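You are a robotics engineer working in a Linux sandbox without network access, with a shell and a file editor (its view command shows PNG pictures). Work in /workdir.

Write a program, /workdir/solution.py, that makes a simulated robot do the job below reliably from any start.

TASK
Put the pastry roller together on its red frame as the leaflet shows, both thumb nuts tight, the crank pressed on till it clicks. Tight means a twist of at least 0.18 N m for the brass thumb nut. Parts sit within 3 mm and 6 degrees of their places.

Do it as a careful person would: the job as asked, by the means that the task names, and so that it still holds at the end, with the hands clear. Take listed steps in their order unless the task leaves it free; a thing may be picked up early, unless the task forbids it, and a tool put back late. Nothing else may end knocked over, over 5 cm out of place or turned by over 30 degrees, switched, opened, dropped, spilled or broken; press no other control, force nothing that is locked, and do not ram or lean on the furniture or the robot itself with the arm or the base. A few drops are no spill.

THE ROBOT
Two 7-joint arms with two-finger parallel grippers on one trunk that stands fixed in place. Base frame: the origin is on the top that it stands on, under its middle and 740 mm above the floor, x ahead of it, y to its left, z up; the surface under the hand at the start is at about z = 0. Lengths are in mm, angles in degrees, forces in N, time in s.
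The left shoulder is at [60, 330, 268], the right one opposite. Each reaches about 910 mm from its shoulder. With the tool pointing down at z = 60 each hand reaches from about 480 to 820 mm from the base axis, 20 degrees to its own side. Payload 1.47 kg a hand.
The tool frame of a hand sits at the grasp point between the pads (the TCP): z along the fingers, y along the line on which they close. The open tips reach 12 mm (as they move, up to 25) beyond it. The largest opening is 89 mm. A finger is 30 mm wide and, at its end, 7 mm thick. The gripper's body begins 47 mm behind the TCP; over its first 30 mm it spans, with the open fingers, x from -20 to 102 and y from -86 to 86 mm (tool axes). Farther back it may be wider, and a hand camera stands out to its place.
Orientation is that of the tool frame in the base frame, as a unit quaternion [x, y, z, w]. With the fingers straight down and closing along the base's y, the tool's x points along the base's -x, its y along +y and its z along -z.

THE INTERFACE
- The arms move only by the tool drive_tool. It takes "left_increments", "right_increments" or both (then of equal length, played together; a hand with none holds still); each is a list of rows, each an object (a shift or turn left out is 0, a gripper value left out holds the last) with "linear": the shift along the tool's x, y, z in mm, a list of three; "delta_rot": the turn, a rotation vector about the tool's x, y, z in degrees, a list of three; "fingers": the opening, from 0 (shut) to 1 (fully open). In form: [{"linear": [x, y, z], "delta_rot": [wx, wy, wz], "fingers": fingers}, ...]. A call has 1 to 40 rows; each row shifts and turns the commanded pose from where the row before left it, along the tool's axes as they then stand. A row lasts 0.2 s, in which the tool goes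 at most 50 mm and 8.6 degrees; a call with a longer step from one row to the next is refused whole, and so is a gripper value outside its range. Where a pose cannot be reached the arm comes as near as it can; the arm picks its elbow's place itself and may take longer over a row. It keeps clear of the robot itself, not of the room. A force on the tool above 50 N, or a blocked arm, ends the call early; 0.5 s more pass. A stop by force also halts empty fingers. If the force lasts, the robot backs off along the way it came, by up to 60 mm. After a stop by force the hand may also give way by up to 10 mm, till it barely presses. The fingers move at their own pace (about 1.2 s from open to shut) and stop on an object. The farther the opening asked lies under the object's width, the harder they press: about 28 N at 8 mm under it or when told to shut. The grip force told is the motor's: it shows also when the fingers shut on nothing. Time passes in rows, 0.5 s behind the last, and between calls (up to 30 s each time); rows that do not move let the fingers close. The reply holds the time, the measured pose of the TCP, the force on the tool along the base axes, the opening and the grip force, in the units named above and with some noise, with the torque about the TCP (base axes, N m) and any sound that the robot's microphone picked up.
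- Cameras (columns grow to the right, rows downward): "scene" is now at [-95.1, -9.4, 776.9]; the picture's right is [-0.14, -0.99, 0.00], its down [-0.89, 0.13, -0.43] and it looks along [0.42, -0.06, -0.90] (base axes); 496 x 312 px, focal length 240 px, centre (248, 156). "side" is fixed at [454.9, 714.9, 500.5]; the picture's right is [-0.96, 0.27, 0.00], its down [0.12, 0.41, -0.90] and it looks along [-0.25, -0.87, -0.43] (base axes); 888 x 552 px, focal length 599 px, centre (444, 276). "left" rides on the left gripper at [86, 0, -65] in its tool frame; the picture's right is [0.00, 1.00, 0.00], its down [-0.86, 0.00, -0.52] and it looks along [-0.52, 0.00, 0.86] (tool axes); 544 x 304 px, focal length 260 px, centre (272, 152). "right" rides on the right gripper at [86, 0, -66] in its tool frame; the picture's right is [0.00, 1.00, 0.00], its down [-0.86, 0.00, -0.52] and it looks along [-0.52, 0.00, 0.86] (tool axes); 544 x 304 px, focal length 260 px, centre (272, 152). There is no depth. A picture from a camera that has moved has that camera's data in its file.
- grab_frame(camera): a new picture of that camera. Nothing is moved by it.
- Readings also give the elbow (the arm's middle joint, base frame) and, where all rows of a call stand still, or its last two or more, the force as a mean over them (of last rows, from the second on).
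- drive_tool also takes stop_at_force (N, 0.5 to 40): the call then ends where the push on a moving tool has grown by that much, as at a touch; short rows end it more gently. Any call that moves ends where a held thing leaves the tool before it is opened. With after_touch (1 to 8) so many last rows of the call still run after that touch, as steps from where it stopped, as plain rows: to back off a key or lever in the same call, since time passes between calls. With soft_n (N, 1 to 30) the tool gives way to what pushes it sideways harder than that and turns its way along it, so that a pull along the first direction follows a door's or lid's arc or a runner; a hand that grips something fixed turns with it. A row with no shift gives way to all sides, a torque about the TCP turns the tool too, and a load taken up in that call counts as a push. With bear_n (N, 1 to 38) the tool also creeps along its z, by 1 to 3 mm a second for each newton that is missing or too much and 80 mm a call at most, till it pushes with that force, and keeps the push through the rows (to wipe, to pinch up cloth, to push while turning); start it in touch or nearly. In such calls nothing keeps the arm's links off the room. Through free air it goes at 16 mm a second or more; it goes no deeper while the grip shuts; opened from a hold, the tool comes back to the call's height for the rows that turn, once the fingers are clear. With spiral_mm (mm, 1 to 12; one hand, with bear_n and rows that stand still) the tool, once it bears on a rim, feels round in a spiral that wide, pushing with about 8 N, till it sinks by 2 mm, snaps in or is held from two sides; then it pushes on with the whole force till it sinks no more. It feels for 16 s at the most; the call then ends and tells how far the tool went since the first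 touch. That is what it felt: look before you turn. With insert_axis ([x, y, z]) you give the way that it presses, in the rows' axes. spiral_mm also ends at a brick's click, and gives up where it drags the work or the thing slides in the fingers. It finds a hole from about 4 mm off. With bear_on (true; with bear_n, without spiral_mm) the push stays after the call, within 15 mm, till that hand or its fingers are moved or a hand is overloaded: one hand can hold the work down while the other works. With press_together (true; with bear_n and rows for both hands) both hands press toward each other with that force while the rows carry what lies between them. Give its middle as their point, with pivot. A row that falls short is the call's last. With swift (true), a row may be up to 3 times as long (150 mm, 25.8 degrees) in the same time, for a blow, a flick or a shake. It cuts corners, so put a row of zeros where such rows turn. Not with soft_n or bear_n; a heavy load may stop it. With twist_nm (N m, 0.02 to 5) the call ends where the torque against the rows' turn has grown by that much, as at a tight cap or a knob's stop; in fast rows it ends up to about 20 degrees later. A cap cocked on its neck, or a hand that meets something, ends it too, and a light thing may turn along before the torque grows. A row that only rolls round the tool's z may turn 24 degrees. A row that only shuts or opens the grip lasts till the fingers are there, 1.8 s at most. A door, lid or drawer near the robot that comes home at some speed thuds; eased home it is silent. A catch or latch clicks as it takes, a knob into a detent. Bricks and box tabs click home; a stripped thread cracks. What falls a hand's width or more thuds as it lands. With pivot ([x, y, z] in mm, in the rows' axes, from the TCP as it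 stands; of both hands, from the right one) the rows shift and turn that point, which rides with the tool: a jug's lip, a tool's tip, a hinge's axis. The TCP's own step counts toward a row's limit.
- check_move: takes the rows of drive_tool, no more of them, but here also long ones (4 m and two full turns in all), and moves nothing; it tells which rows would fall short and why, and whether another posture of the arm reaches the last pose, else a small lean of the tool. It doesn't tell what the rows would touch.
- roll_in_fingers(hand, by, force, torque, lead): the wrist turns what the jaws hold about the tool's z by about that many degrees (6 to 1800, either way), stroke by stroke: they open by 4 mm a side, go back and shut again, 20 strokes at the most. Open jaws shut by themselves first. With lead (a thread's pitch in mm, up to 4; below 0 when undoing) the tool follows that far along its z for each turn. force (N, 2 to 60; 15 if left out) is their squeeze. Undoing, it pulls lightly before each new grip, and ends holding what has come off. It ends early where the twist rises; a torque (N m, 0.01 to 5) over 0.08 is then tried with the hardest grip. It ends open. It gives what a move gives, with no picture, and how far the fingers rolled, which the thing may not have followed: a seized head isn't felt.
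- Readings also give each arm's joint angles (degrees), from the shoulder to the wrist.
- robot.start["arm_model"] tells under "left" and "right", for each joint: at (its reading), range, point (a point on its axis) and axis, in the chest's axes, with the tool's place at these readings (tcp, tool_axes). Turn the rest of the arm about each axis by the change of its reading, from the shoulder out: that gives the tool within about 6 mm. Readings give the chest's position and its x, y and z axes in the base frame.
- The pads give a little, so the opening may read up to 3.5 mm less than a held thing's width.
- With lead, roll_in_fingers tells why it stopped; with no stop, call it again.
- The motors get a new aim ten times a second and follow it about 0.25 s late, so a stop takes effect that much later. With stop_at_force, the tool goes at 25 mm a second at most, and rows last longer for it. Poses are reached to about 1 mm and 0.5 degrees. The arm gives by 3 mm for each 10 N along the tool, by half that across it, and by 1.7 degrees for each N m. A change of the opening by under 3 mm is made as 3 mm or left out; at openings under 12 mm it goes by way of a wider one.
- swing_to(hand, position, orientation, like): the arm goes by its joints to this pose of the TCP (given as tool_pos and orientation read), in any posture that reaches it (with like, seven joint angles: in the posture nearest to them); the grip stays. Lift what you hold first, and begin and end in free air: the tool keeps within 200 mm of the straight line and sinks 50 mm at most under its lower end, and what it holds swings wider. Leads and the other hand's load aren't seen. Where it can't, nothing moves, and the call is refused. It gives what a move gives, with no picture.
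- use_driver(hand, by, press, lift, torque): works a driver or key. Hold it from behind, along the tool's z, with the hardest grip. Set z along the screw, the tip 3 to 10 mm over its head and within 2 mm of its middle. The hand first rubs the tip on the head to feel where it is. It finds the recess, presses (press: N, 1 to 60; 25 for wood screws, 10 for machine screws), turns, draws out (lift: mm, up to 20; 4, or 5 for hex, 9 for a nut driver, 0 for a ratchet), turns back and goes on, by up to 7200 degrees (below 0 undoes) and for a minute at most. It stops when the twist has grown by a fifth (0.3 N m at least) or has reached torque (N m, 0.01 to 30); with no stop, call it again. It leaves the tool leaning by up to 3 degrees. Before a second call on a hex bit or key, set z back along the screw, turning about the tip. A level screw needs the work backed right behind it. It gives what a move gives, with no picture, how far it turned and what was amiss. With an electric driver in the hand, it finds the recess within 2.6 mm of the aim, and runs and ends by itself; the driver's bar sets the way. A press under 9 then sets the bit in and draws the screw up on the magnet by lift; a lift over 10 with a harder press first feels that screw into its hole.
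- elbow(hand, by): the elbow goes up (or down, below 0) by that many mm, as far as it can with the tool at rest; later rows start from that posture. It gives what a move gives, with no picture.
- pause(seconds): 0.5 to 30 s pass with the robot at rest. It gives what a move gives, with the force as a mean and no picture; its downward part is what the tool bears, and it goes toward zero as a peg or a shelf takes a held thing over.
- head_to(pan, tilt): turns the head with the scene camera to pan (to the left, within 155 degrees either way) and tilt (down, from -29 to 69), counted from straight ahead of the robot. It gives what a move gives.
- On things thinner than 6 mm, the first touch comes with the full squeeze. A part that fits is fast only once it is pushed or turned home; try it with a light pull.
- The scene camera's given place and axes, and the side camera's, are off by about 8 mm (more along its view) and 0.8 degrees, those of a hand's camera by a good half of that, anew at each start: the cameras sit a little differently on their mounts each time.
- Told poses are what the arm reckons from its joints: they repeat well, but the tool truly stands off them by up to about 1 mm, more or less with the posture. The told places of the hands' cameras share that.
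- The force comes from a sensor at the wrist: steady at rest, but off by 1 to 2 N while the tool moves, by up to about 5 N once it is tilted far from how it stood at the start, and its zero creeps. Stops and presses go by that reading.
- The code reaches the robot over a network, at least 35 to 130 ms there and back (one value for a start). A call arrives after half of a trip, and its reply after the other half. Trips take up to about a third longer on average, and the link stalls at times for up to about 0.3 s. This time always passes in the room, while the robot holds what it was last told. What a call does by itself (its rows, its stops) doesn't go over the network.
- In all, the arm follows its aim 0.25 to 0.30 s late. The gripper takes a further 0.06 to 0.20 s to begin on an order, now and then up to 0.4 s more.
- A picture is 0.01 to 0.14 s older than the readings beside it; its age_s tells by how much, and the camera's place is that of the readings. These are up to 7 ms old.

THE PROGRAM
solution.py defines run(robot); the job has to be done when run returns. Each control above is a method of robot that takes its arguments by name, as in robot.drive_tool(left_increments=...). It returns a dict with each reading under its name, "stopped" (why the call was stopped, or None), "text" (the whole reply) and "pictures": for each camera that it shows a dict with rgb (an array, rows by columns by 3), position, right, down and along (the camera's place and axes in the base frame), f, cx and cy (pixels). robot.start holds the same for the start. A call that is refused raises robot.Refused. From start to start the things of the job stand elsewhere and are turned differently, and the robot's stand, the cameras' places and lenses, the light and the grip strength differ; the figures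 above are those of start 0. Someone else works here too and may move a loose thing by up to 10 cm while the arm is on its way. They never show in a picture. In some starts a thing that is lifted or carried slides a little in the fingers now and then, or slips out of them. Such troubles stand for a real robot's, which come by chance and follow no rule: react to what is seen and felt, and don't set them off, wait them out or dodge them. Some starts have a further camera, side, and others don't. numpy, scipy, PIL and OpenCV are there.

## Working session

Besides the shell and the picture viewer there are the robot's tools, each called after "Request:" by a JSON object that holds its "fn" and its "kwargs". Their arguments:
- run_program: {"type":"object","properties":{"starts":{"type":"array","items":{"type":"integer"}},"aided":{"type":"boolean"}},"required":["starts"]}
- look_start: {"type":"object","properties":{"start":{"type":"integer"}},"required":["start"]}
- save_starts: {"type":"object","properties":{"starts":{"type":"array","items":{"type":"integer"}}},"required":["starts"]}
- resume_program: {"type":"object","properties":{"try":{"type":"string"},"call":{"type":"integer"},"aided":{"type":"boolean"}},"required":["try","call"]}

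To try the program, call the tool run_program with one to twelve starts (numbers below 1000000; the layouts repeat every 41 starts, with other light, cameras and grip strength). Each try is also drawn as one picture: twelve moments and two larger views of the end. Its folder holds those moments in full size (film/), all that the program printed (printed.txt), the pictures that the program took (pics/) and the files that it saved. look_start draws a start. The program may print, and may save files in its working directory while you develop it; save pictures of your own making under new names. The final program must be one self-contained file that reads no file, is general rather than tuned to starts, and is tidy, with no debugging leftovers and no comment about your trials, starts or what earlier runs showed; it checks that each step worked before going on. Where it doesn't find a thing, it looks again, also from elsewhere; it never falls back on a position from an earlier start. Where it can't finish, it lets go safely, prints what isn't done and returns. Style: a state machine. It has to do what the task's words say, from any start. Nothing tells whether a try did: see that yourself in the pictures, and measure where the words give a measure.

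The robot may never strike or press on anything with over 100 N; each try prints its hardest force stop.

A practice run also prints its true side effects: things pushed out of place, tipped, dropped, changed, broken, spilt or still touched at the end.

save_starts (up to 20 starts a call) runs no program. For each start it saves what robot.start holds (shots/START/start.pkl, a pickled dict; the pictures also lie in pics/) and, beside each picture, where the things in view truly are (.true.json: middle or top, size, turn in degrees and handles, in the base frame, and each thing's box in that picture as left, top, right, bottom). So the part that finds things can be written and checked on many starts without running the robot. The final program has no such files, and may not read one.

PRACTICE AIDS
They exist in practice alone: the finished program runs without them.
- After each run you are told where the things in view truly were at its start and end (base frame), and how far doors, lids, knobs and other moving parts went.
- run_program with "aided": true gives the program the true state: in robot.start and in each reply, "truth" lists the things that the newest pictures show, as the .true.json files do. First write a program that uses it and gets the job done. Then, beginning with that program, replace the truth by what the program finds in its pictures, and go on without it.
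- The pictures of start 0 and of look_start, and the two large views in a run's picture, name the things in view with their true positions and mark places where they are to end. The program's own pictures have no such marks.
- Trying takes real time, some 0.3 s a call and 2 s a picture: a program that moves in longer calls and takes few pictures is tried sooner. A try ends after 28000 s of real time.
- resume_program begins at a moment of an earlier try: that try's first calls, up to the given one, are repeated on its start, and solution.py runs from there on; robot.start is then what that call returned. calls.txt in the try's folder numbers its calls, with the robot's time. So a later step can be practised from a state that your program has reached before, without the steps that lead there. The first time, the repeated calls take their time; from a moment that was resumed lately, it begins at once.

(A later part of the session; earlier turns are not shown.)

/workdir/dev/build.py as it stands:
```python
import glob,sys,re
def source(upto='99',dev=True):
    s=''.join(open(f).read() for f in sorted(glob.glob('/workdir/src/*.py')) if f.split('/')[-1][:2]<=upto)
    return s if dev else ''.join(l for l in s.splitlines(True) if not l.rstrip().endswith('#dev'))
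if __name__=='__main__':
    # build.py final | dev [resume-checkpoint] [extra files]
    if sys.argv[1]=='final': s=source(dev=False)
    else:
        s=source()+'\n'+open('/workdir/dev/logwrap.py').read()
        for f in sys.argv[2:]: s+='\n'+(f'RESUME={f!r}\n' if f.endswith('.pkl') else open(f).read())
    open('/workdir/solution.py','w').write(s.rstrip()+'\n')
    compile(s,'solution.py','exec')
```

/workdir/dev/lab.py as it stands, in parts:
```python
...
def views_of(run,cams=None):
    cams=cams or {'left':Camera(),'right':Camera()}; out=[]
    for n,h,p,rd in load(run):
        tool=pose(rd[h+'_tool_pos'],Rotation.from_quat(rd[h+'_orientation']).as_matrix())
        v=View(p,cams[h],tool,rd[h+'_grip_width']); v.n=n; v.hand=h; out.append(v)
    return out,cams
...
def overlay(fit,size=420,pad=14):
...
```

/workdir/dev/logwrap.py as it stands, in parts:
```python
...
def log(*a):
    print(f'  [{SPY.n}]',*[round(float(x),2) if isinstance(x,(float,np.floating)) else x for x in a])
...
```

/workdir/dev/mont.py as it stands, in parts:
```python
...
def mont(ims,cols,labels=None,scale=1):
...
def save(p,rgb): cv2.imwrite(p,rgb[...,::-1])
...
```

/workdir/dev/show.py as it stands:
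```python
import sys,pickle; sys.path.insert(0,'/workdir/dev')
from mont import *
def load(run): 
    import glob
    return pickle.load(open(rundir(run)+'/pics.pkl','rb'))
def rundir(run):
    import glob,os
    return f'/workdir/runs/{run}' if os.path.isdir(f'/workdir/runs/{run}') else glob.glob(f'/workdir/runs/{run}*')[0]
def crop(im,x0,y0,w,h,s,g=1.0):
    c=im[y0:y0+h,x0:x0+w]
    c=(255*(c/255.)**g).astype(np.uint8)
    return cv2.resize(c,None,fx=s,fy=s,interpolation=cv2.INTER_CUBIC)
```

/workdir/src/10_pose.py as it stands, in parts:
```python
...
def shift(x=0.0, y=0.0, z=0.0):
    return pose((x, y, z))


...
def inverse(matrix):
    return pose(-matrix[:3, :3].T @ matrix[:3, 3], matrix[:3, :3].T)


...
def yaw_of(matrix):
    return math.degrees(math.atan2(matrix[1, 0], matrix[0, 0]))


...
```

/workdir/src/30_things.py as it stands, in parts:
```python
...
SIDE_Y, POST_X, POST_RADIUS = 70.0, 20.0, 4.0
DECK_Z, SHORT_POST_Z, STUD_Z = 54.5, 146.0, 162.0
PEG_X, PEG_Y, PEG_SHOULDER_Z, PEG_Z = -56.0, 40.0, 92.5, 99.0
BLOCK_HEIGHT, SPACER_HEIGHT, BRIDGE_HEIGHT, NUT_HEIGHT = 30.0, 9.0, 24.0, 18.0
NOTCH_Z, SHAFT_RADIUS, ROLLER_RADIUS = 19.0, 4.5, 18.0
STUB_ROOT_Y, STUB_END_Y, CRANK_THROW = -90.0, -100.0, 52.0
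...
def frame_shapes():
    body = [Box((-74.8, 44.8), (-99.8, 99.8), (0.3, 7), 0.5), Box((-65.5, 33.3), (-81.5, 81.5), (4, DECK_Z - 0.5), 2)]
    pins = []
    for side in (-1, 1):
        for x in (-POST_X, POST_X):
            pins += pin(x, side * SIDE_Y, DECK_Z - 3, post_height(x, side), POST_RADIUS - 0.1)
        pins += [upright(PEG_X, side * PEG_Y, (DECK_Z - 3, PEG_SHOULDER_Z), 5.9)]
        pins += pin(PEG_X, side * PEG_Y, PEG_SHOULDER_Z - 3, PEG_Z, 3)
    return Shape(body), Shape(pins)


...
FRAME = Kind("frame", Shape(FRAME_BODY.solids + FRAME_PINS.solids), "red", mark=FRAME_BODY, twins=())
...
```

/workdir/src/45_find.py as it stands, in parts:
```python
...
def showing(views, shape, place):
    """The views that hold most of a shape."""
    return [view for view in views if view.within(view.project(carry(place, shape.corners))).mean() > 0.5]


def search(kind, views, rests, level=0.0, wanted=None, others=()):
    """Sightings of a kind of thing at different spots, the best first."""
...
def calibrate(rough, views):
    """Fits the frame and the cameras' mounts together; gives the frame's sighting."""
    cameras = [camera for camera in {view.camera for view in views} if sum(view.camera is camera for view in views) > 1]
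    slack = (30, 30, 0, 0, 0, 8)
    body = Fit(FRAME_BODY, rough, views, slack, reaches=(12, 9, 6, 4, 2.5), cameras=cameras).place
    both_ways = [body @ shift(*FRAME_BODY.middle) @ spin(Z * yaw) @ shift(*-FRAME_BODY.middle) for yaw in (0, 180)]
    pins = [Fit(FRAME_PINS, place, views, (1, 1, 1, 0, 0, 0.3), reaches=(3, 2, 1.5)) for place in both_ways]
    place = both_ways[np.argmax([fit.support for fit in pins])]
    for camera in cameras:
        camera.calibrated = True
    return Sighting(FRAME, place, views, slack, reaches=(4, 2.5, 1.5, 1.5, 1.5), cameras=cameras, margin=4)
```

```bash
cd /workdir && cut -c1-210 runs/017_start0/out.txt | head -230
```

```text
[0] t=0 == survey (lower left block)
[12] t=14 == calibrate (lower left block)
  [13] travel right [ 300. -700.  330.] 279
  [15] travel left [265.22 -52.65 239.42] 279
  [18] travel left [276.12 -63.55 239.42] 239
  [21] travel left [287.02 -52.65 239.42] 239
  [24] travel left [310.   567.61 330.  ] 239
  [26] TEXT left hand out of reach, approached as far as the arm can: row 1
  [27] travel right [265.22 -52.65 239.42] 330
  [30] travel right [276.12 -41.75 239.42] 239
  [33] travel right [287.02 -52.65 239.42] 239
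  [35] TEXT right hand out of reach, approached as far as the arm can: row 1
  [36] frame [289.18 -60.5   -3.48] -0.14 0.83 [  1.83  -5.97 -10.05  -0.08  -0.06   0.75] [ 3.47 -2.03 -0.18 -0.19 -0.02  0.3 ]
  [36] sighting bearing block [265.38 284.43  13.95] 152.88 0.93
  [36] sighting bearing block [433.25  79.01  12.41] 72.95 0.92
  [36] sighting bearing block [ 149.07 -175.22   11.34] -142.8 0.9
  [36] sighting bearing block [164.7  166.11  12.95] 133.42 0.86
  [36] sighting bearing block [ 4.93 41.79 14.19] 160.56 0.19
  [36] sighting wooden roller [ 318.76 -207.97   13.09] 101.04 0.7
  [36] sighting spacer [ 399.72 -126.33    1.81] 65.26 0.87
  [36] sighting spacer [145.57 -51.23   2.97] -139.56 0.83
  [36] sighting white roller [ 360.7  -295.92   13.01] 98.05 0.74
  [36] sighting white roller [317.37 138.9   18.77] 89.25 0.3
  [36] sighting white roller [ 173.33 -279.07   18.6 ] 2.86 0.27
  [36] sighting white roller [555.59 336.75  16.77] 91.49 0.22
  [36] sighting white roller [554.02 129.05  18.07] 89.79 0.13
  [36] sighting white roller [ 551.16 -278.06   17.72] 80.7 0.12
  [36] sighting bridge [313.65 133.97   8.52] 94.12 0.83
  [36] sighting bridge [ 373.72 -300.99    8.95] 98.07 0.23
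  [36] sighting bridge [ 182.33 -300.23   13.25] 3.72 0.18
  [36] sighting bridge [ 346.51 -290.71   11.48] 82.25 0.17
  [36] sighting bridge [554.58 342.21  11.88] 89.15 0.1
  [36] sighting thumb nut [93.24 29.5   7.  ] 163.55 0.76
  [36] sighting thumb nut [392.63  10.94   7.51] -166.55 0.75
  [36] sighting thumb nut [396.06 352.4    8.82] -151.67 0.26
  [36] sighting chute [ 159.2  -288.18    5.34] 3.05 0.86
  [36] sighting chute [ 370.81 -305.37   12.15] 98.0 0.34
  [36] sighting chute [ 337.24 -311.09    9.04] 93.54 0.21
  [36] sighting chute [558.9  355.56   8.61] 89.6 0.19
  [36] sighting chute [19.91 12.29  8.95] 14.69 0.18
  [36] sighting chute [333.2  120.77   9.35] 78.7 0.08
  [36] sighting crank [ 369.58 -380.56    5.33] 15.05 0.79
  [36] sighting crank [ 724.16 -269.1     9.59] -99.74 0.55
  [36] sighting crank [ 422.5  -378.6     7.64] -163.14 0.34
  [36] sighting crank [715.87 186.79   9.51] -69.27 0.0
  [36] sighting crank [718.36 137.73   9.62] 114.19 0.0
[36] t=55 == choose (lower left block)
  [36] try lower left block True right 0.83 [433.25  79.01  12.41] [ 0. -0. -1.] 32
  [37] travel right [433.25  79.01 145.41] 240
[38] t=69 == approach (lower left block)
  [39] confirm bearing block [433.8   79.27  11.93] [ 0.55  0.26 -0.48 -0.    0.    0.43] [0.92 0.96 0.77 1.   0.82 1.  ]
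  [41] confirm bearing block [433.87  79.02  11.46] [ 0.08 -0.25 -0.47 -0.    0.    0.01] [0.9  0.93 0.78 1.   0.78 1.  ]
  [43] at grasp [ 0.13 -0.53  0.16] [ 0.   0.1 -0.2]
[43] t=75 == grasp (lower left block)
  [46] gripped 14.1 [ 0.2  0.1 -0.2] [-0.65 -0.18 -0.16 -0.    0.   -0.18] [0.82 0.62 0.39]
  [49] load 14.1 [ 0.1   0.24 -0.25  0.02 -0.98  0.24] [0.95 0.58 0.37 0.81]
[49] t=80 == offer (lower left block)
  [50] travel right [289.66   8.86 246.63] 130
  [52] load 14.1 [ 1.14  0.84 -0.29 -0.05 -1.1   0.43] [0.92 0.59 0.4  0.96]
  [54] load 14.1 [-0.14  0.03 -0.15  0.11  0.13 -0.14] [0.92 0.58 0.4  0.96]
  [54] target [ 0.1  -0.13  0.73 -0.    0.    0.04] [0.89 0.82]
  [55] aim [-0.25  0.06 -0.04] [-0.14 -0.09  0.05]
  [56] aim [0.25 0.26 0.56] [-0.14 -0.09  0.05]
[56] t=89 == lower (lower left block)
  [57] lower 84.66 [-0.65  0.26] [ 1.1 -0.3 -0.4] [0.05 0.11 0.01] None
  [58] lower 28.65 [ 0.05 -0.04] [ 0.7  0.3 -0.5] [-0.02  0.09 -0.01] None
  [59] lower 22.06 [0.05 0.06] [ 0.4  0.5 -0.6] [-0.02  0.04  0.  ] None
[61] t=100 == inspect (lower left block)
  [64] inspect [-0.87 -0.32 -0.57  0.44  0.04  0.72] [0.94 0.83 0.92 0.24]
[64] t=102 == choose (lower right block)
  [64] try lower right block True right 1.57 [164.7  166.11  12.95] [-0. -0. -1.] 32
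  [65] travel right [164.7  166.11 145.95] 220
[66] t=106 == approach (lower right block)
  [67] confirm bearing block [164.99 164.84  12.19] [ 0.29 -1.27 -0.76  0.    0.    0.12] [0.92 0.96 0.78 1.   0.84 1.  ]
  [69] confirm bearing block [164.96 165.16  11.57] [-0.03  0.32 -0.63  0.    0.   -0.  ] [0.87 0.9  0.77 1.   0.79 1.  ]
  [71] at grasp [ 0.37  0.71 -0.64] [ 0.2  0.2 -0.1]
[71] t=112 == grasp (lower right block)
  [74] gripped 14.1 [ 0.4 -0.1 -0.2] [-0.65  0.   -0.13  0.    0.   -0.07] [0.81 0.51 0.38]
  [77] load 14.1 [ 0.04 -0.17  0.2  -0.01 -0.87 -0.05] [0.95 0.59 0.39 0.83]
[77] t=117 == offer (lower right block)
  [78] travel right [ 289.54 -129.99  246.09] 220
  [80] load 14.1 [-0.42  0.17 -0.23 -0.   -1.05 -0.11] [0.95 0.54 0.37 0.95]
  [82] load 14.1 [-0.53  0.2   0.08 -0.02 -1.01 -0.11] [0.92 0.57 0.38 0.95]
  [82] target [ 0.57 -0.37  0.33 -0.    0.    0.04] [0.92 0.72]
  [83] aim [0.59 0.46 1.08] [ 0.16 -0.11 -0.08]
  [84] aim [-0.91 -0.64 -0.72] [ 0.16 -0.11 -0.08]
[84] t=126 == lower (lower right block)
  [85] lower 85.69 [0.49 0.06] [ 0.8  0.8 -0.5] [0.02 0.05 0.02] None
  [86] lower 27.58 [ 0.59 -0.14] [ 0.5  0.5 -0.4] [0.05 0.05 0.01] None
  [87] lower 22.78 [ 0.29 -0.44] [2.2 2.3 0.5] [0.01 0.08 0.  ] None
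[89] t=137 == inspect (lower right block)
  [92] inspect [ 0.3  -0.13  0.38 -0.34 -0.01 -0.22] [0.94 0.85 0.83 0.24]
[92] t=139 == choose (wooden roller)
  [92] try wooden roller True right 8.92 [ 318.76 -207.97   13.09] [-0. -0. -1.] 45
  [93] travel right [ 285.88 -214.38  133.15] 207
  [95] TEXT right hand out of reach, approached as far as the arm can: row 1
[95] t=147 == approach (wooden roller)
  [96] confirm wooden roller [ 319.35 -208.04   12.93] [ 0.6  -0.07 -0.16  0.   -0.   -0.08] [0.78 0.84 0.52 1.   0.68 1.  ]
  [98] confirm wooden roller [ 319.69 -207.99   13.24] [ 0.34  0.05  0.32 -0.    0.    0.05] [0.76 0.79 0.63 0.99 0.6  1.  ]
  [100] at grasp [ 0.35  0.36 -0.1 ] [ 0.3  0.2 -0.2]
[100] t=153 == grasp (wooden roller)
  [103] gripped 35.3 [0.1 0.3 0.3] [ 0.69 -0.89  0.4  -0.    0.    0.24] [0.77 0.38 0.44]
  [106] load 35.3 [ 0.3   0.22 -0.12  0.01  0.34  0.1 ] [0.88 0.64 0.45 0.66]
[106] t=158 == offer (wooden roller)
  [107] travel right [290.33 -35.9  160.38] 220
  [109] load 35.3 [-1.29  0.62  1.06  0.02 -1.5  -0.34] [0.7  0.63 0.44 0.85]
  [111] load 35.3 [-0.56 -0.04 -0.61 -0.   -0.36 -0.08] [0.74 0.61 0.44 0.84]
  [111] target [ 0.37 -0.16  0.08 -0.   -0.    0.1 ] [0.81 0.38]
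  [112] aim [0.07 0.45 0.56] [-0.08  0.14  0.13]
  [113] aim [-0.43 -0.45 -0.34] [-0.08  0.14  0.13]
[113] t=168 == lower (wooden roller)
  [114] lower 3.62 [0.07 0.05] [ 0.3 -0.2 -1.9] [0.06 0.04 0.  ] None
  [115] lower 0.71 [0.37 0.55] [-0.4 -0.1  2.6] [-0.37  0.06  0.03] None
[117] t=176 == inspect (wooden roller)
  [120] inspect [ 0.21  0.6   1.83  0.25 -0.   -0.36] [0.87 0.81 0.93 0.5 ]
[120] t=178 == choose (left spacer)
  [120] try left spacer True right 0.07 [ 399.72 -126.33    1.81] [ 0. -0. -1.] 32
  [121] travel right [ 399.72 -126.33  129.11] 207
[122] t=181 == approach (left spacer)
  [123] confirm spacer [ 400.8  -126.29    1.68] [ 1.07  0.04 -0.13 -0.    0.   -0.1 ] [0.95 0.96 0.88 1.   0.87 1.  ]
  [125] confirm spacer [ 400.82 -126.44    1.63] [ 0.03 -0.15 -0.05 -0.    0.   -0.15] [0.95 0.97 0.85 1.   0.88 1.  ]
  [127] at grasp [ 0.46  0.2  -1.37] [ 0.2 -0.4  2.2]
[127] t=187 == grasp (left spacer)
  [130] gripped 14.1 [ 0.5 -0.6  3.7] [-0.33 -0.31 -0.08 -0.    0.   -0.48] [0.87 0.54 0.35]
  [133] load 14.1 [-0.66 -0.19  0.81 -0.01 -0.95  0.01] [0.93 0.7  0.35 0.53]
[133] t=192 == offer (left spacer)
  [134] travel right [289.79   9.27 232.18] 130
  [136] load 14.1 [ 0.06  0.43  0.87 -0.04 -0.99  0.13] [0.91 0.68 0.36 0.64]
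  [138] load 14.1 [-0.58  0.2  -0.12 -0.02 -0.36 -0.07] [0.9  0.67 0.36 0.64]
  [138] target [ 0.1  -0.15  0.6  -0.    0.    0.08] [0.88 0.63]
  [139] aim [ 0.21 -0.22  0.16] [-0.2  -0.08 -0.21]
  [140] aim [-0.69  0.18  0.06] [-0.2  -0.08 -0.21]
[140] t=201 == lower (left spacer)
  [141] lower 55.96 [0.01 0.38] [0.6 0.1 0. ] [-0.01  0.1   0.  ] None
  [142] lower 18.66 [ 0.11 -0.02] [ 0.5  0.3 -0.3] [ 0.    0.08 -0.01] None
  [143] lower 13.56 [-0.59  0.38] [1.7 0.3 0.1] [0.01 0.06 0.  ] None
[145] t=210 == inspect (left spacer)
  [148] inspect [ 0.92 -0.47  3.21  0.29 -0.03  0.5 ] [0.95 0.76 0.95 0.45]
[148] t=213 == choose (right spacer)
  [148] try right spacer True right 1.02 [145.57 -51.23   2.97] [-0.  0. -1.] 32
  [149] travel right [145.57 -51.23 130.27] 207
  [151] TEXT right hand out of reach, approached as far as the arm can: row 1
[151] t=218 == approach (right spacer)
  [152] confirm spacer [145.94 -51.29   2.46] [ 0.37 -0.06 -0.51  0.   -0.   -0.06] [0.93 0.94 0.91 1.   0.88 1.  ]
  [154] confirm spacer [145.73 -51.58   1.56] [-0.21 -0.29 -0.9   0.    0.    0.03] [0.95 0.97 0.9  1.   0.9  1.  ]
  [156] at grasp [ 0.18  0.05 -1.14] [ 0.1 -1.2  3.5]
[156] t=223 == grasp (right spacer)
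  [159] gripped 14.1 [-0.8  0.1  4.4] [-0.04 -0.41 -0.07 -0.    0.   -0.32] [0.89 0.59 0.33]
  [162] load 14.1 [-0.85 -0.25  0.92 -0.01 -0.77  0.02] [0.93 0.7  0.35 0.92]
[162] t=229 == offer (right spacer)
  [163] travel right [ 289.94 -130.49  232.95] 130
  [165] load 14.1 [ 0.18  0.2   0.59 -0.02 -0.63 -0.06] [0.93 0.65 0.36 0.58]
  [167] load 14.1 [ 0.3   0.32  0.38 -0.03 -0.63  0.01] [0.92 0.66 0.36 0.56]
  [167] target [ 0.7  -0.27  0.15 -0.    0.    0.16] [0.91 0.62]
  [168] aim [-0.44 -0.04 -0.1 ] [ 0.06  0.09 -0.01]
  [169] aim [ 0.36 -0.44 -0.5 ] [-0.05 -0.36 -0.46]
[169] t=236 == lower (right spacer)
  [170] TEXT stopped in row 6 (right hand): the force on the tool changed by as much as was asked; the commanded pose now lies on the row's line, as far along as the tool got
  [170] lower 75.19 [-0.44  0.16] [-0.2 -0.1  0.2] [0.02 0.11 0.02] stopped in row 6 (right hand): the force on the tool changed by as much as was asked; the commanded pose now lies on the row's line, as far al
[172] t=240 == offer (right spacer)
  [173] travel right [ 289.94 -130.49  232.95] 220
  [175] load 14.1 [ 0.29  0.2   0.57 -0.01 -0.69 -0.11] [0.93 0.64 0.35 0.58]
  [177] load 14.1 [ 0.6   0.46  0.16 -0.04 -0.62  0.2 ] [0.91 0.68 0.35 0.56]
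  [177] target [ 0.8  -0.09  0.19 -0.    0.    0.12] [0.92 0.62]
  [178] aim [1.26 0.03 0.32] [ 0.14  0.03 -0.28]
  [179] aim [-0.84  0.23  0.22] [-0.44 -0.32  0.4 ]
[179] t=246 == lower (right spacer)
  [180] lower 56.02 [-0.04  0.13] [ 0.3 -0.1  0.1] [0.03 0.06 0.01] None
  [181] lower 18.72 [-0.24  0.43] [ 0.4 -0.1 -0.1] [0.   0.06 0.  ] None
  [182] lower 13.62 [-0.14  0.13] [-2.4  2.   0.7] [ 0.09  0.16 -0.03] None
[184] t=256 == inspect (right spacer)
  [187] inspect [1.14 0.02 1.69 0.19 0.16 0.32] [0.94 0.81 0.95 0.29]
[187] t=258 == choose (upper left block)
  [187] try upper left block True left 1.59 [ 149.07 -175.22   11.34] [-0.  0. -1.] 32
  [188] travel right [ 300. -700.  330.] 207
  [190] check: left hand would fall short: row 23, 24, 25 (row 23: the arm would meet the other arm; short by 45.0 mm and 7.0 degrees; another posture of the arm reaches the last pose)
  [191] check: left hand would fall short: row 23, 24, 25 (row 23: the arm would meet the other arm; short by 36.0 mm and 6.0 degrees; another posture of the arm reaches the last pose)
  [192] check: left hand would fall short: row 23, 24, 25 (row 23: the arm would meet the other arm; short by 37.0 mm and 6.0 degrees; another posture of the arm reaches the last pose)
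  [193] check: left hand would fall short: row 23, 24, 25 (row 23: the arm would meet the other arm; short by 6.0 mm and 1.0 degrees; another posture of the arm reaches the last pose)
  [194] check: left hand would fall short: row 23, 24, 25 (row 23: the arm would meet the other arm; short by 50.0 mm and 8.0 degrees; another posture of the arm reaches the last pose)
  [194] travel left [ 149.07 -175.22  144.34] None
  [194] try upper left block True left 1.6 [ 149.07 -175.22   11.34] [-0.  0. -1.] 32
  [195] check: left hand would fall short: row 23, 24, 25 (row 23: the arm would meet the other arm; short by 45.0 mm and 7.0 degrees; another posture of the arm reaches the last pose)
  [196] check: left hand would fall short: row 23, 24, 25 (row 23: the arm would meet the other arm; short by 36.0 mm and 6.0 degrees; another posture of the arm reaches the last pose)
  [197] check: left hand would fall short: row 23, 24, 25 (row 23: the arm would meet the other arm; short by 37.0 mm and 6.0 degrees; another posture of the arm reaches the last pose)
  [198] check: left hand would fall short: row 23, 24, 25 (row 23: the arm would meet the other arm; short by 6.0 mm and 1.0 degrees; another posture of the arm reaches the last pose)
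  [199] check: left hand would fall short: row 23, 24, 25 (row 23: the arm would meet the other arm; short by 50.0 mm and 8.0 degrees; another posture of the arm reaches the last pose)
  [199] travel left [ 149.07 -175.22  144.34] None
  [199] try upper left block True right 3.41 [265.38 284.43  13.95] [-0.  0. -1.] 32
  [200] travel right [265.38 284.43 146.94] 332
  [203] TEXT right hand out of reach, approached as far as the arm can: row 1
[203] t=277 == approach (upper left block)
  [204] confirm bearing block [265.71 284.09  13.11] [ 0.33 -0.34 -0.84  0.    0.   -0.05] [0.91 0.94 0.77 1.   0.83 1.  ]
  [206] confirm bearing block [265.47 284.39  12.09] [-0.24  0.3  -1.01  0.    0.    0.09] [0.9  0.93 0.76 1.   0.79 1.  ]
  [208] at grasp [ 0.25 -0.03 -0.51] [0.1 0.3 0.3]
[208] t=283 == grasp (upper left block)
  [211] gripped 14.1 [0.3 0.4 0.5] [-0.64 -0.45 -0.07  0.    0.    0.25] [0.88 0.37 0.4 ]
  [214] load 14.1 [-0.18  0.07  0.52 -0.04 -1.03  0.  ] [0.95 0.54 0.38 0.8 ]
[214] t=288 == offer (upper left block)
  [215] travel right [289.05   8.92 247.2 ] 130
  [217] load 14.1 [-0.7  -1.43  0.6   0.08 -0.74 -0.4 ] [0.92 0.52 0.38 0.96]
  [219] load 14.1 [ 0.56 -0.27  0.43 -0.05  0.04  0.15] [0.91 0.54 0.4  0.96]
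  [219] target [-0.2  -0.45  0.02  0.    0.    0.12] [0.87 0.59]
  [220] aim [-0.42 -0.48  0.07] [ 0.17 -0.02  0.1 ]
  [221] aim [0.58 0.12 0.57] [-0.29 -0.02 -0.35]
[221] t=300 == lower (upper left block)
  [222] lower 45.67 [0.28 0.02] [0.2 0.1 0.3] [-0.01  0.02  0.  ] None
  [223] lower 5.48 [0.58 0.22] [ 3.5 -0.3  0.9] [-0.04 -0.07  0.02] None
  [224] lower 0.18 [0.28 0.42] [ 1.7 -2.3  4.9] [-0.13 -0.19  0.03] None
[226] t=311 == inspect (upper left block)
  [229] inspect [-0.58 -0.25  0.55  0.38 -0.24 -0.6 ] [0.93 0.69 0.97 0.59]
[229] t=313 == choose (upper right block)
  [229] try upper right block True left 1.6 [ 149.07 -175.22   11.34] [-0.  0. -1.] 32
  [230] travel right [ 300. -700.  330.] 207
  [232] check: left hand would fall short: row 22, 23, 24, 25 (row 22: the arm would meet the other arm; short by 38.0 mm and 6.0 degrees; another posture of the arm reaches the last pose)
  [233] check: left hand would fall short: row 22, 23, 24, 25 (row 22: the arm would meet the other arm; short by 26.0 mm and 4.0 degrees; another posture of the arm reaches the last pose)
  [234] check: left hand would fall short: row 22, 23, 24, 25 (row 22: the arm would meet the other arm; short by 18.0 mm and 3.0 degrees; another posture of the arm reaches the last pose)
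  [235] check: left hand would fall short: row 23, 24, 25 (row 23: the arm would meet the other arm; short by 35.0 mm and 6.0 degrees; another posture of the arm reaches the last pose)
  [236] check: left hand would fall short: row 22, 23, 24, 25 (row 22: the arm would meet the other arm; short by 35.0 mm and 6.0 degrees; another posture of the arm reaches the last pose)
  [236] travel left [ 149.07 -175.22  144.34] None
  [236] try upper right block True left 1.6 [ 149.07 -175.22   11.34] [-0.  0. -1.] 32
  [237] check: left hand would fall short: row 22, 23, 24, 25 (row 22: the arm would meet the other arm; short by 38.0 mm and 6.0 degrees; another posture of the arm reaches the last pose)
  [238] check: left hand would fall short: row 22, 23, 24, 25 (row 22: the arm would meet the other arm; short by 26.0 mm and 4.0 degrees; another posture of the arm reaches the last pose)
  [239] check: left hand would fall short: row 22, 23, 24, 25 (row 22: the arm would meet the other arm; short by 18.0 mm and 3.0 degrees; another posture of the arm reaches the last pose)
  [240] check: left hand would fall short: row 23, 24, 25 (row 23: the arm would meet the other arm; short by 35.0 mm and 6.0 degrees; another posture of the arm reaches the last pose)
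  [241] check: left hand would fall short: row 22, 23, 24, 25 (row 22: the arm would meet the other arm; short by 35.0 mm and 6.0 degrees; another posture of the arm reaches the last pose)
  [241] travel left [ 149.07 -175.22  144.34] None
  [241] try upper right block False left 1.67 [ 149.07 -175.22   11.34] [ 0.  0. -1.] 32
  [242] check: left hand would fall short: row 22, 23, 24, 25 (row 22: the arm would meet the other arm; short by 38.0 mm and 6.0 degrees; another posture of the arm reaches the last pose)
  [243] check: left hand would fall short: row 22, 23, 24, 25 (row 22: the arm would meet the other arm; short by 26.0 mm and 4.0 degrees; another posture of the arm reaches the last pose)
```

```bash
cd /workdir && tail -22 runs/017_start1/out.txt | cut -c1-200; echo; tail -62 runs/017_start2/out.txt | cut -c1-200; tail -3 runs/017_start0/calls.txt
```

```text
  [34] sighting thumb nut [522.97 279.78   8.51] 69.97 0.56
  [34] sighting thumb nut [386.45 335.72   8.28] 60.96 0.22
  [34] sighting chute [ 188.81 -274.41    7.37] 0.69 0.54
  [34] sighting chute [458.68  53.51   8.98] 13.89 0.22
  [34] sighting chute [ 376.21 -247.48    7.29] 84.71 0.22
  [34] sighting chute [ 399.23 -245.06    8.79] 73.46 0.13
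  [34] sighting chute [ 778.7  -338.24    9.11] -4.69 0.0
  [34] sighting crank [ 410.92 -322.45    8.17] -15.42 0.38
  [34] sighting crank [ 458.96 -345.08    8.78] 170.8 0.21
[34] t=50 == choose (lower left block)
  [34] try lower left block True right 0.29 [207.59  17.96  14.57] [-0.  0. -1.] 32
  [35] travel right [207.59  17.96 147.56] 242
[36] t=62 == approach (lower left block)
  [37] confirm bearing block [210.93  19.49  13.42] [ 3.34  1.54 -1.15 -0.    0.    0.54] [0.82 0.85 0.7  1.   0.85 1.  ]
  [39] confirm bearing block [210.37  19.06  12.22] [-0.55 -0.43 -1.2  -0.    0.   -0.15] [0.79 0.82 0.64 1.   0.81 1.  ]
  [41] at grasp [-0.03  0.06 -0.18] [-0.2  0.   0.2]
[41] t=68 == grasp (lower left block)
  [44] gripped 14.9 [-0.2  0.   0.2] [-0.58  0.   -0.02  0.   -0.    0.16] [0.18 0.24 0.37]
  [47] load 14.9 [ 0.22  0.21  0.26 -0.01 -0.34  0.1 ] [0.16 0.24 0.39 0.67]
lower left block: it slipped out of the fingers
[47] t=73 == recover (lower left block)
clock 72.9 real 100 cpu 10

  [143] travel right [ 341.78 -190.96  235.92] 180
  [145] load 13.9 [ 1.01  0.39  0.61  0.01 -1.22 -0.26] [0.96 0.68 0.35 0.66]
  [147] load 13.9 [ 0.29 -0.01 -0.24 -0.03  0.1   0.04] [0.95 0.73 0.35 0.88]
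  [147] target [ 0.04  0.17  0.31 -0.   -0.    0.01] [0.87 0.61]
  [148] aim [0.32 0.   0.28] [ 0.17 -0.13 -0.02]
  [149] aim [ 0.02 -0.1   0.08] [ 0.17 -0.13 -0.02]
[149] t=212 == lower (left spacer)
  [150] TEXT stopped in row 6 (right hand): the force on the tool changed by as much as was asked; the commanded pose now lies on the row's line, as far along as the tool got
  [150] lower 75.18 [0.32 0.4 ] [-0.2 -0.5  0.3] [ 0.07  0.04 -0.01] stopped in row 6 (right hand): the force on the tool changed by as much as was asked; the commanded pose now lies on the row's line
[152] t=215 == offer (left spacer)
  [153] travel right [ 340.34 -190.58  236.51] 220
  [155] load 13.9 [ 0.23 -0.12 -0.02  0.02 -0.07 -0.31] [0.95 0.66 0.35 0.67]
  [157] load 13.9 [ 0.26 -0.11 -0.35 -0.03  0.19 -0.1 ] [0.95 0.74 0.35 0.89]
  [157] target [ 0.05  0.25  0.4  -0.   -0.    0.02] [0.89 0.6 ]
  [158] aim [-0.29  0.33 -0.31] [ 0.05 -0.02 -0.02]
  [159] aim [ 0.21 -0.77  0.59] [ 0.05 -0.02 -0.02]
[159] t=222 == lower (left spacer)
  [160] TEXT stopped in row 6 (right hand): the force on the tool changed by as much as was asked; the commanded pose now lies on the row's line, as far along as the tool got
  [160] lower 75.29 [ 0.11 -0.37] [ 0.1 -0.5  0.4] [0.08 0.1  0.  ] stopped in row 6 (right hand): the force on the tool changed by as much as was asked; the commanded pose now lies on the row's line,
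[162] t=225 == offer (left spacer)
  [163] travel right [ 340.34 -190.58  236.51] 220
  [165] load 13.9 [ 0.08 -0.08 -0.17  0.03 -0.12 -0.27] [0.96 0.67 0.35 0.68]
  [167] load 13.9 [ 0.23 -0.12 -0.3  -0.02  0.06 -0.13] [0.95 0.71 0.35 0.9 ]
  [167] target [-0.01  0.18  0.36 -0.   -0.    0.04] [0.89 0.61]
  [168] aim [ 0.07  0.49 -0.27] [ 0.05 -0.02 -0.05]
  [169] aim [ 0.67 -0.51  0.23] [ 0.05 -0.02 -0.05]
[169] t=232 == lower (left spacer)
  [170] TEXT stopped in row 6 (right hand): the force on the tool changed by as much as was asked; the commanded pose now lies on the row's line, as far along as the tool got
  [170] lower 74.73 [-0.13 -0.01] [ 0.  -0.6  0.3] [0.09 0.11 0.  ] stopped in row 6 (right hand): the force on the tool changed by as much as was asked; the commanded pose now lies on the row's line,
[172] t=236 == offer (left spacer)
  [173] travel right [ 340.34 -190.58  236.51] 220
  [175] load 13.9 [-0.09  0.08  0.23  0.01 -0.09 -0.23] [0.96 0.66 0.35 0.68]
  [177] load 13.9 [ 0.14 -0.15 -0.32 -0.02  0.09 -0.15] [0.94 0.72 0.35 0.9 ]
  [177] target [-0.08  0.19  0.16 -0.   -0.    0.04] [0.84 0.61]
  [178] aim [-0.27  0.28 -0.77] [ 0.05 -0.02 -0.04]
  [179] aim [ 0.23 -0.42  0.23] [ 0.05 -0.02 -0.04]
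[179] t=242 == lower (left spacer)
  [180] TEXT stopped in row 6 (right hand): the force on the tool changed by as much as was asked; the commanded pose now lies on the row's line, as far along as the tool got
  [180] lower 75.23 [ 0.13 -0.02] [-0.2 -0.6  0.5] [0.07 0.1  0.  ] stopped in row 6 (right hand): the force on the tool changed by as much as was asked; the commanded pose now lies on the row's line,
[182] t=246 == offer (left spacer)
  [183] travel right [ 340.34 -190.58  236.51] 220
  [185] load 13.9 [ 0.01  0.07 -0.15  0.01 -0.14 -0.24] [0.96 0.66 0.35 0.68]
  [187] load 13.9 [ 0.51 -0.04 -0.2  -0.02  0.17 -0.06] [0.95 0.72 0.36 0.9 ]
  [187] target [ 0.04  0.26  0.27 -0.   -0.    0.04] [0.88 0.61]
  [188] aim [ 0.02 -0.58  0.12] [-0.29  0.1   0.18]
  [189] aim [-0.28  0.42  0.22] [-0.29  0.1   0.18]
[189] t=252 == lower (left spacer)
  [190] TEXT stopped in row 6 (right hand): the force on the tool changed by as much as was asked; the commanded pose now lies on the row's line, as far along as the tool got
  [190] lower 75.02 [-0.28  0.52] [-0.2 -0.3  0.4] [0.03 0.06 0.  ] stopped in row 6 (right hand): the force on the tool changed by as much as was asked; the commanded pose now lies on the row's line,
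[192] t=256 == offer (left spacer)
  [193] travel right [ 340.34 -190.58  236.51] 220
  [195] load 13.9 [-0.16  0.12 -0.09  0.02 -0.18 -0.21] [0.96 0.68 0.35 0.68]
  [197] load 13.9 [ 0.25 -0.2  -0.44 -0.03  0.08 -0.12] [0.95 0.73 0.35 0.89]
  [197] target [-0.13  0.13  0.33 -0.   -0.    0.05] [0.88 0.6 ]
  [198] aim [-0.12 -0.05 -0.04] [-0.29  0.33  0.17]
  [199] aim [ 0.08 -0.15  0.26] [-0.17 -0.24 -0.41]
[199] t=263 == lower (left spacer)
  [200] TEXT stopped in row 6 (right hand): the force on the tool changed by as much as was asked; the commanded pose now lies on the row's line, as far along as the tool got
  [200] lower 75.06 [0.38 0.25] [-0.4 -0.3  0.3] [0.03 0.06 0.  ] stopped in row 6 (right hand): the force on the tool changed by as much as was asked; the commanded pose now lies on the row's line, a
left spacer: it does not go on
[202] t=266 == give_up (left spacer)
clock 266.1 real 389 cpu 13
321 353.9 s check_move
322 354.0 s check_move
323 354.1 s check_move
```

```bash
cd /workdir && sed -n '231,400p' runs/017_start0/out.txt | cut -c1-190 | awk '!/check:/ || (NR%5==0)' | tail -42; grep -h "frame \[" runs/017_start*/out.txt; head -14 runs/017_start1/out.txt | cut -c1-150; python3 - <<'E'
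import pickle,collections
L=pickle.load(open('/workdir/runs/017_start0/log.pkl','rb'))
T=collections.defaultdict(list)
for n,name,kw,rd,dt in L: T[name+('_fail' if 'fall short' in rd['text'] else '')].append(dt)
for k,v in T.items(): print(k,len(v),round(sum(v)),round(sum(v)/len(v),2))
E
```

```text
  [257] travel left [ 176.58 -154.34  131.25] None
  [257] try upper right block False left 2.0 [ 149.07 -175.22   11.34] [-0.16  0.21 -0.97] 73.8
  [262] check: left hand would fall short: row 20, 21, 22 (row 20: the arm would meet the other arm; short by 25.0 mm and 2.0 degrees; no clear posture reaches the last pose from here; it do
  [262] travel left [ 167.92 -200.07  127.74] None
  [262] try upper right block False left 2.6 [ 149.07 -175.22   11.34] [-0.3   0.4  -0.87] 73.8
  [264] travel left [ 186.55 -224.61  118.73] 330
  [266] TEXT left hand out of reach, approached as far as the arm can: row 1
[266] t=336 == approach (upper right block)
  [267] confirm bearing block [ 148.71 -172.47   11.7 ] [-0.36  2.75  0.36  0.    0.   -0.45] [0.64 0.97 0.81 1.   0.38 1.  ]
  [269] confirm bearing block [ 149.16 -172.78   12.07] [ 0.45 -0.31  0.37  0.    0.   -0.21] [0.5  0.96 0.75 1.   0.3  1.  ]
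  [271] at grasp [ 0.34 -0.17  1.11] [ 0.  -0.2  0.1]
[271] t=342 == grasp (upper right block)
  [274] gripped 54.8 [-0.2 -0.3  0.2] [ 0.52 -0.18  0.06 -0.    0.    0.28] [0.76 0.53 0.62]
  [277] load 54.8 [ 0.11 -0.24  0.43 -0.09 -0.31  0.11] [0.8  0.66 0.62 0.94]
[277] t=348 == set_down (upper right block)
  [279] check: left hand would fall short: row 1, 2, 3 (row 1: the arm would meet the other arm; short by 175.0 mm and 0.0 degrees; another posture of the arm reaches the last pose)
  [281] travel left [327.77 245.07  70.36] None
  [283] check: left hand would fall short: row 1, 2, 3 (row 1: the arm would meet the other arm; short by 175.0 mm and 0.0 degrees; another posture of the arm reaches the last pose)
  [285] travel left [329.2  249.62  70.36] None
  [287] check: left hand would fall short: row 1, 2, 3 (row 1: the arm would meet the other arm; short by 175.0 mm and 0.0 degrees; another posture of the arm reaches the last pose)
  [289] travel left [328.15 254.27  70.36] None
  [291] check: left hand would fall short: row 1, 2, 3, 4, 5, 6, 7, 8, 9, 10, 11, 12, 13, 14, 15, 16, 17, 18 (row 1: the arm would meet the other arm; short by 175.0 mm and 0.0 degrees; anot
  [292] travel left [311.85 245.73  70.36] None
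  [295] check: left hand would fall short: row 1, 2, 3, 4, 5, 24, 25 (row 1: the arm would meet the other arm; short by 215.0 mm and 0.0 degrees; another posture of the arm reaches the last 
  [295] travel left [315.73 258.15  70.36] None
  [299] check: left hand would fall short: row 1, 2 (row 1: the arm would meet the other arm; short by 95.0 mm and 0.0 degrees; another posture of the arm reaches the last pose)
  [299] travel left [324.93 257.77  70.36] None
  [303] check: left hand would fall short: row 1, 2 (row 1: the arm would meet the other arm; short by 95.0 mm and 0.0 degrees; another posture of the arm reaches the last pose)
  [303] travel left [320.38 259.2   70.36] None
  [307] check: left hand would fall short: row 1, 2 (row 1: the arm would meet the other arm; short by 95.0 mm and 0.0 degrees; another posture of the arm reaches the last pose)
  [307] travel left [409.2  249.62  70.36] None
  [311] check: left hand would fall short: row 1, 2 (row 1: the arm would meet the other arm; short by 95.0 mm and 0.0 degrees; another posture of the arm reaches the last pose)
  [311] travel left [407.77 245.07  70.36] None
  [315] check: left hand would fall short: row 1, 2 (row 1: the arm would meet the other arm; short by 95.0 mm and 0.0 degrees; another posture of the arm reaches the last pose)
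  [315] travel left [404.27 241.85  70.36] None
  [319] check: left hand would fall short: row 1, 2 (row 1: the arm would meet the other arm; short by 95.0 mm and 0.0 degrees; another posture of the arm reaches the last pose)
  [319] travel left [408.15 254.27  70.36] None
  [323] check: left hand would fall short: row 1, 2, 3, 4 (row 1: the arm would meet the other arm; short by 95.0 mm and 0.0 degrees; another posture of the arm reaches the last pose)
  [323] travel left [391.85 245.73  70.36] None
upper right block: there is no free spot for it
[323] t=348 == recover (upper right block)
clock 347.8 real 627 cpu 18
  [36] frame [289.18 -60.5   -3.48] -0.14 0.83 [  1.83  -5.97 -10.05  -0.08  -0.06   0.75] [ 3.47 -2.03 -0.18 -0.19 -0.02  0.3 ]
  [34] frame [345.48 -15.3   -1.15] -1.97 0.49 [ -8.16  -5.72 -10.45  -0.97   0.94   1.61] [ 5.98 -2.9  -5.1   0.02 -0.97  1.57]
  [36] frame [ 340.87 -260.83    1.62] 0.1 0.78 [-0.44 -5.07 10.66 -0.2  -0.45 -0.13] [ 1.41  0.93  3.52 -0.31  0.45 -0.35]
[0] t=0 == survey (lower left block)
[12] t=14 == calibrate (lower left block)
  [13] travel right [ 300. -700.  330.] 279
  [15] travel left [318.52 -26.49 241.75] 279
  [18] travel left [329.42 -37.39 241.75] 242
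  [21] travel left [340.32 -26.49 241.75] 242
  [24] travel left [310.  593.5 330. ] 242
  [26] travel right [318.52 -26.49 241.75] 330
  [29] travel right [329.42 -15.59 241.75] 242
  [32] travel right [340.32 -26.49 241.75] 242
  [34] frame [345.48 -15.3   -1.15] -1.97 0.49 [ -8.16  -5.72 -10.45  -0.97   0.94   1.61] [ 5.98 -2.9  -5.1   0.02 -0.97  1.57]
  [34] sighting bearing block [207.59  17.96  14.57] 53.71 0.44
  [34] sighting bearing block [307.98 174.13  14.83] 103.33 0.38
  [34] sighting bearing block [ 93.09 217.53  17.9 ] 128.83 0.35
drive_tool 144 380 2.64
grab_frame 61 56 0.91
check_move 24 15 0.64
elbow 6 9 1.54
check_move_fail 88 149 1.69
```

```bash
cd /workdir && python3 - <<'E'
p='src/30_things.py'; s=open(p).read()
s=s.replace("DECK_Z, SHORT_POST_Z, STUD_Z = 54.5,","DECK_Z, SHORT_POST_Z, STUD_Z = 55.0,").replace("(4, DECK_Z - 0.5), 2)","(4, DECK_Z - 1), 2)")
s=s.replace("NOTCH_Z, SHAFT_RADIUS, ROLLER_RADIUS = 19.0,","NOTCH_Z, SHAFT_RADIUS, ROLLER_RADIUS = 20.3,")
open(p,'w').write(s)
p='src/45_find.py'; s=open(p).read()
s=s.replace("    slack = (30, 30, 0, 0, 0, 8)\n","    slack, rough = (30, 30, 0, 0, 0, 8), shift(z=-rough[2, 3]) @ rough\n")
open(p,'w').write(s)
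E
cat > dev/t_cal.py <<'E'
exec(open('/workdir/dev/lab.py').read())
for run in sys.argv[1:]:
    V,c=views_of(run); V=V[:12]; [v.tones for v in V]
    F=search(FRAME,V[:6],FRAME.rests)[0]; print(run,'rough',F.place[:3,3],yaw_of(F.place),F.merit)
    s=calibrate(F.place,showing(V,FRAME.shape,F.place))
    print('   ',s.place[:3,3],round(yaw_of(s.place),2),round(s.fit.support,2),c['left'].error,c['right'].error)
save('/workdir/pics/a.png',mont(overlay(s.fit),4))
E
python3 dev/t_cal.py 017_start0 017_start2 017_start1
```

```text
017_start0 rough [291.13 -52.42  -3.55] 1.004402425142623 0.5725346688117565
    [289.19 -60.24  -0.  ] -0.07 0.82 [  1.75  -3.45 -12.55   0.11  -0.03   0.58] [ 3.41 -0.55 -3.42 -0.25  0.    0.26]
017_start2 rough [ 344.24 -263.84    1.68] -0.18947857541076382 0.8074815696558166
    [ 340.86 -260.89    0.  ] 0.13 0.77 [-0.41 -5.96 12.   -0.21 -0.44 -0.17] [ 1.51 -0.04  4.75 -0.38  0.44 -0.37]
017_start1 rough [314.38 -26.41  -1.16] -179.8903867295414 0.5553316122836146
    [345.54 -15.21   0.  ] -2.05 0.48 [ -9.21  -3.14 -10.2   -0.57   1.08   1.77] [ 5.81 -2.33 -6.12  0.02 -0.96  1.66]
```

View /workdir/pics/a.png

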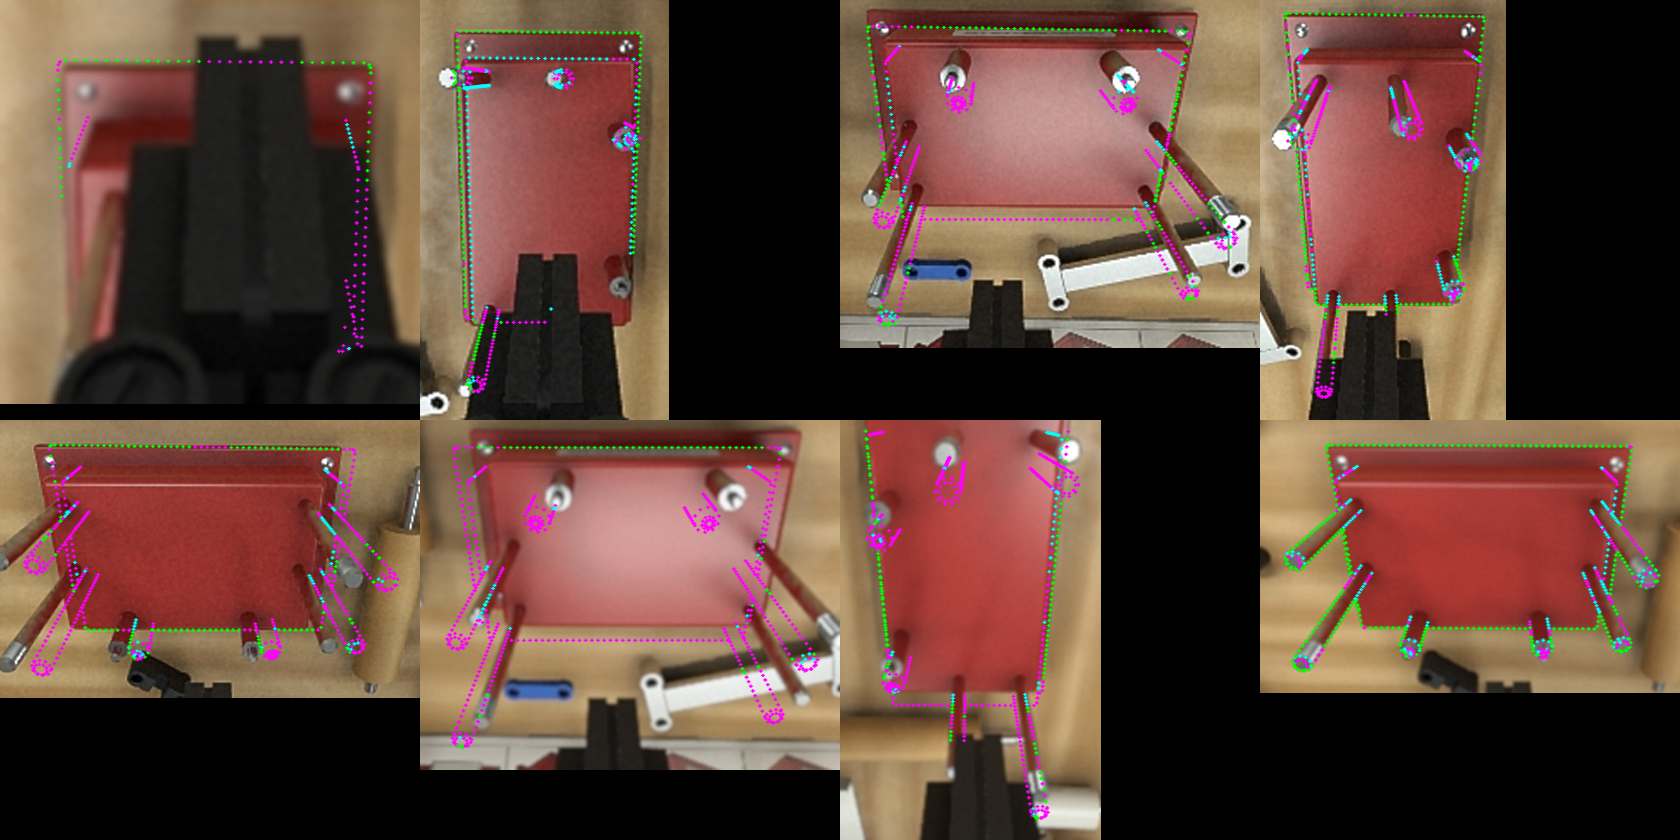

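```bash
cd /workdir && python3 - <<'E'
exec(open('/workdir/dev/lab.py').read())
L=pickle.load(open('/workdir/runs/017_start0/log.pkl','rb'))
g=[r for r in L if r[1]=='grab_frame'][0]; print(list(g[3].keys()), g[3]['text'][:300])
prev=None
for r in L:
    if r[1]=='grab_frame' and prev is not None and r[0]>36 and r[0]<220:
        h=r[2]['camera']
        if h+'_tool_pos' in r[3]: print(r[0],prev[1],np.array(r[3][h+'_tool_pos'])-prev[3][h+'_tool_pos'],end=' | ')
    if r[1] in('drive_tool','elbow'): prev=r
V,c=views_of('017_start0')
print()
for v in V[12:40]: print(v.n,(inverse(v.tool)@v.told)[:3,3],end=' | ')
E
```

```text
['stopped', 'text', 'taken', 'truth'] taken

39 [ 85.65   0.2  -66.44] | 41 [ 85.54   0.45 -66.12] | 46 [ 85.44  -0.2  -66.  ] | 49 [ 85.46   0.21 -66.1 ] | 52 [ 86.47   0.67 -66.17] | 54 [ 86.15   0.67 -66.49] | 64 [ 86.54   0.92 -66.48] | 67 [ 87.29   0.68 -66.32] | 69 [ 86.94   1.04 -66.32] | 74 [ 86.96   0.52 -66.46] | 77 [ 87.03   0.31 -66.46] | 80 [ 86.57   0.88 -66.49] | 82 [ 86.4    0.79 -66.2 ] | 92 [ 86.57   0.67 -66.16] | 96 [ 86.91  -1.18 -65.96] | 98 [ 86.7   -0.57 -65.88] | 103 [ 86.49  -0.88 -66.25] | 106 [ 86.69  -0.65 -66.08] | 109 [ 85.93   0.16 -65.89] | 111 [ 85.65   0.05 -66.34] | 120 [ 85.53   0.11 -66.1 ] | 123 [ 85.77   0.28 -66.29] | 125 [ 85.77   0.35 -66.28] | 130 [ 85.7    0.31 -66.05] | 133 [ 85.89   0.26 -66.32] | 136 [ 86.47   0.61 -66.07] | 138 [ 86.34   0.95 -66.69] | 148 [ 86.24   1.01 -66.39] | 
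```

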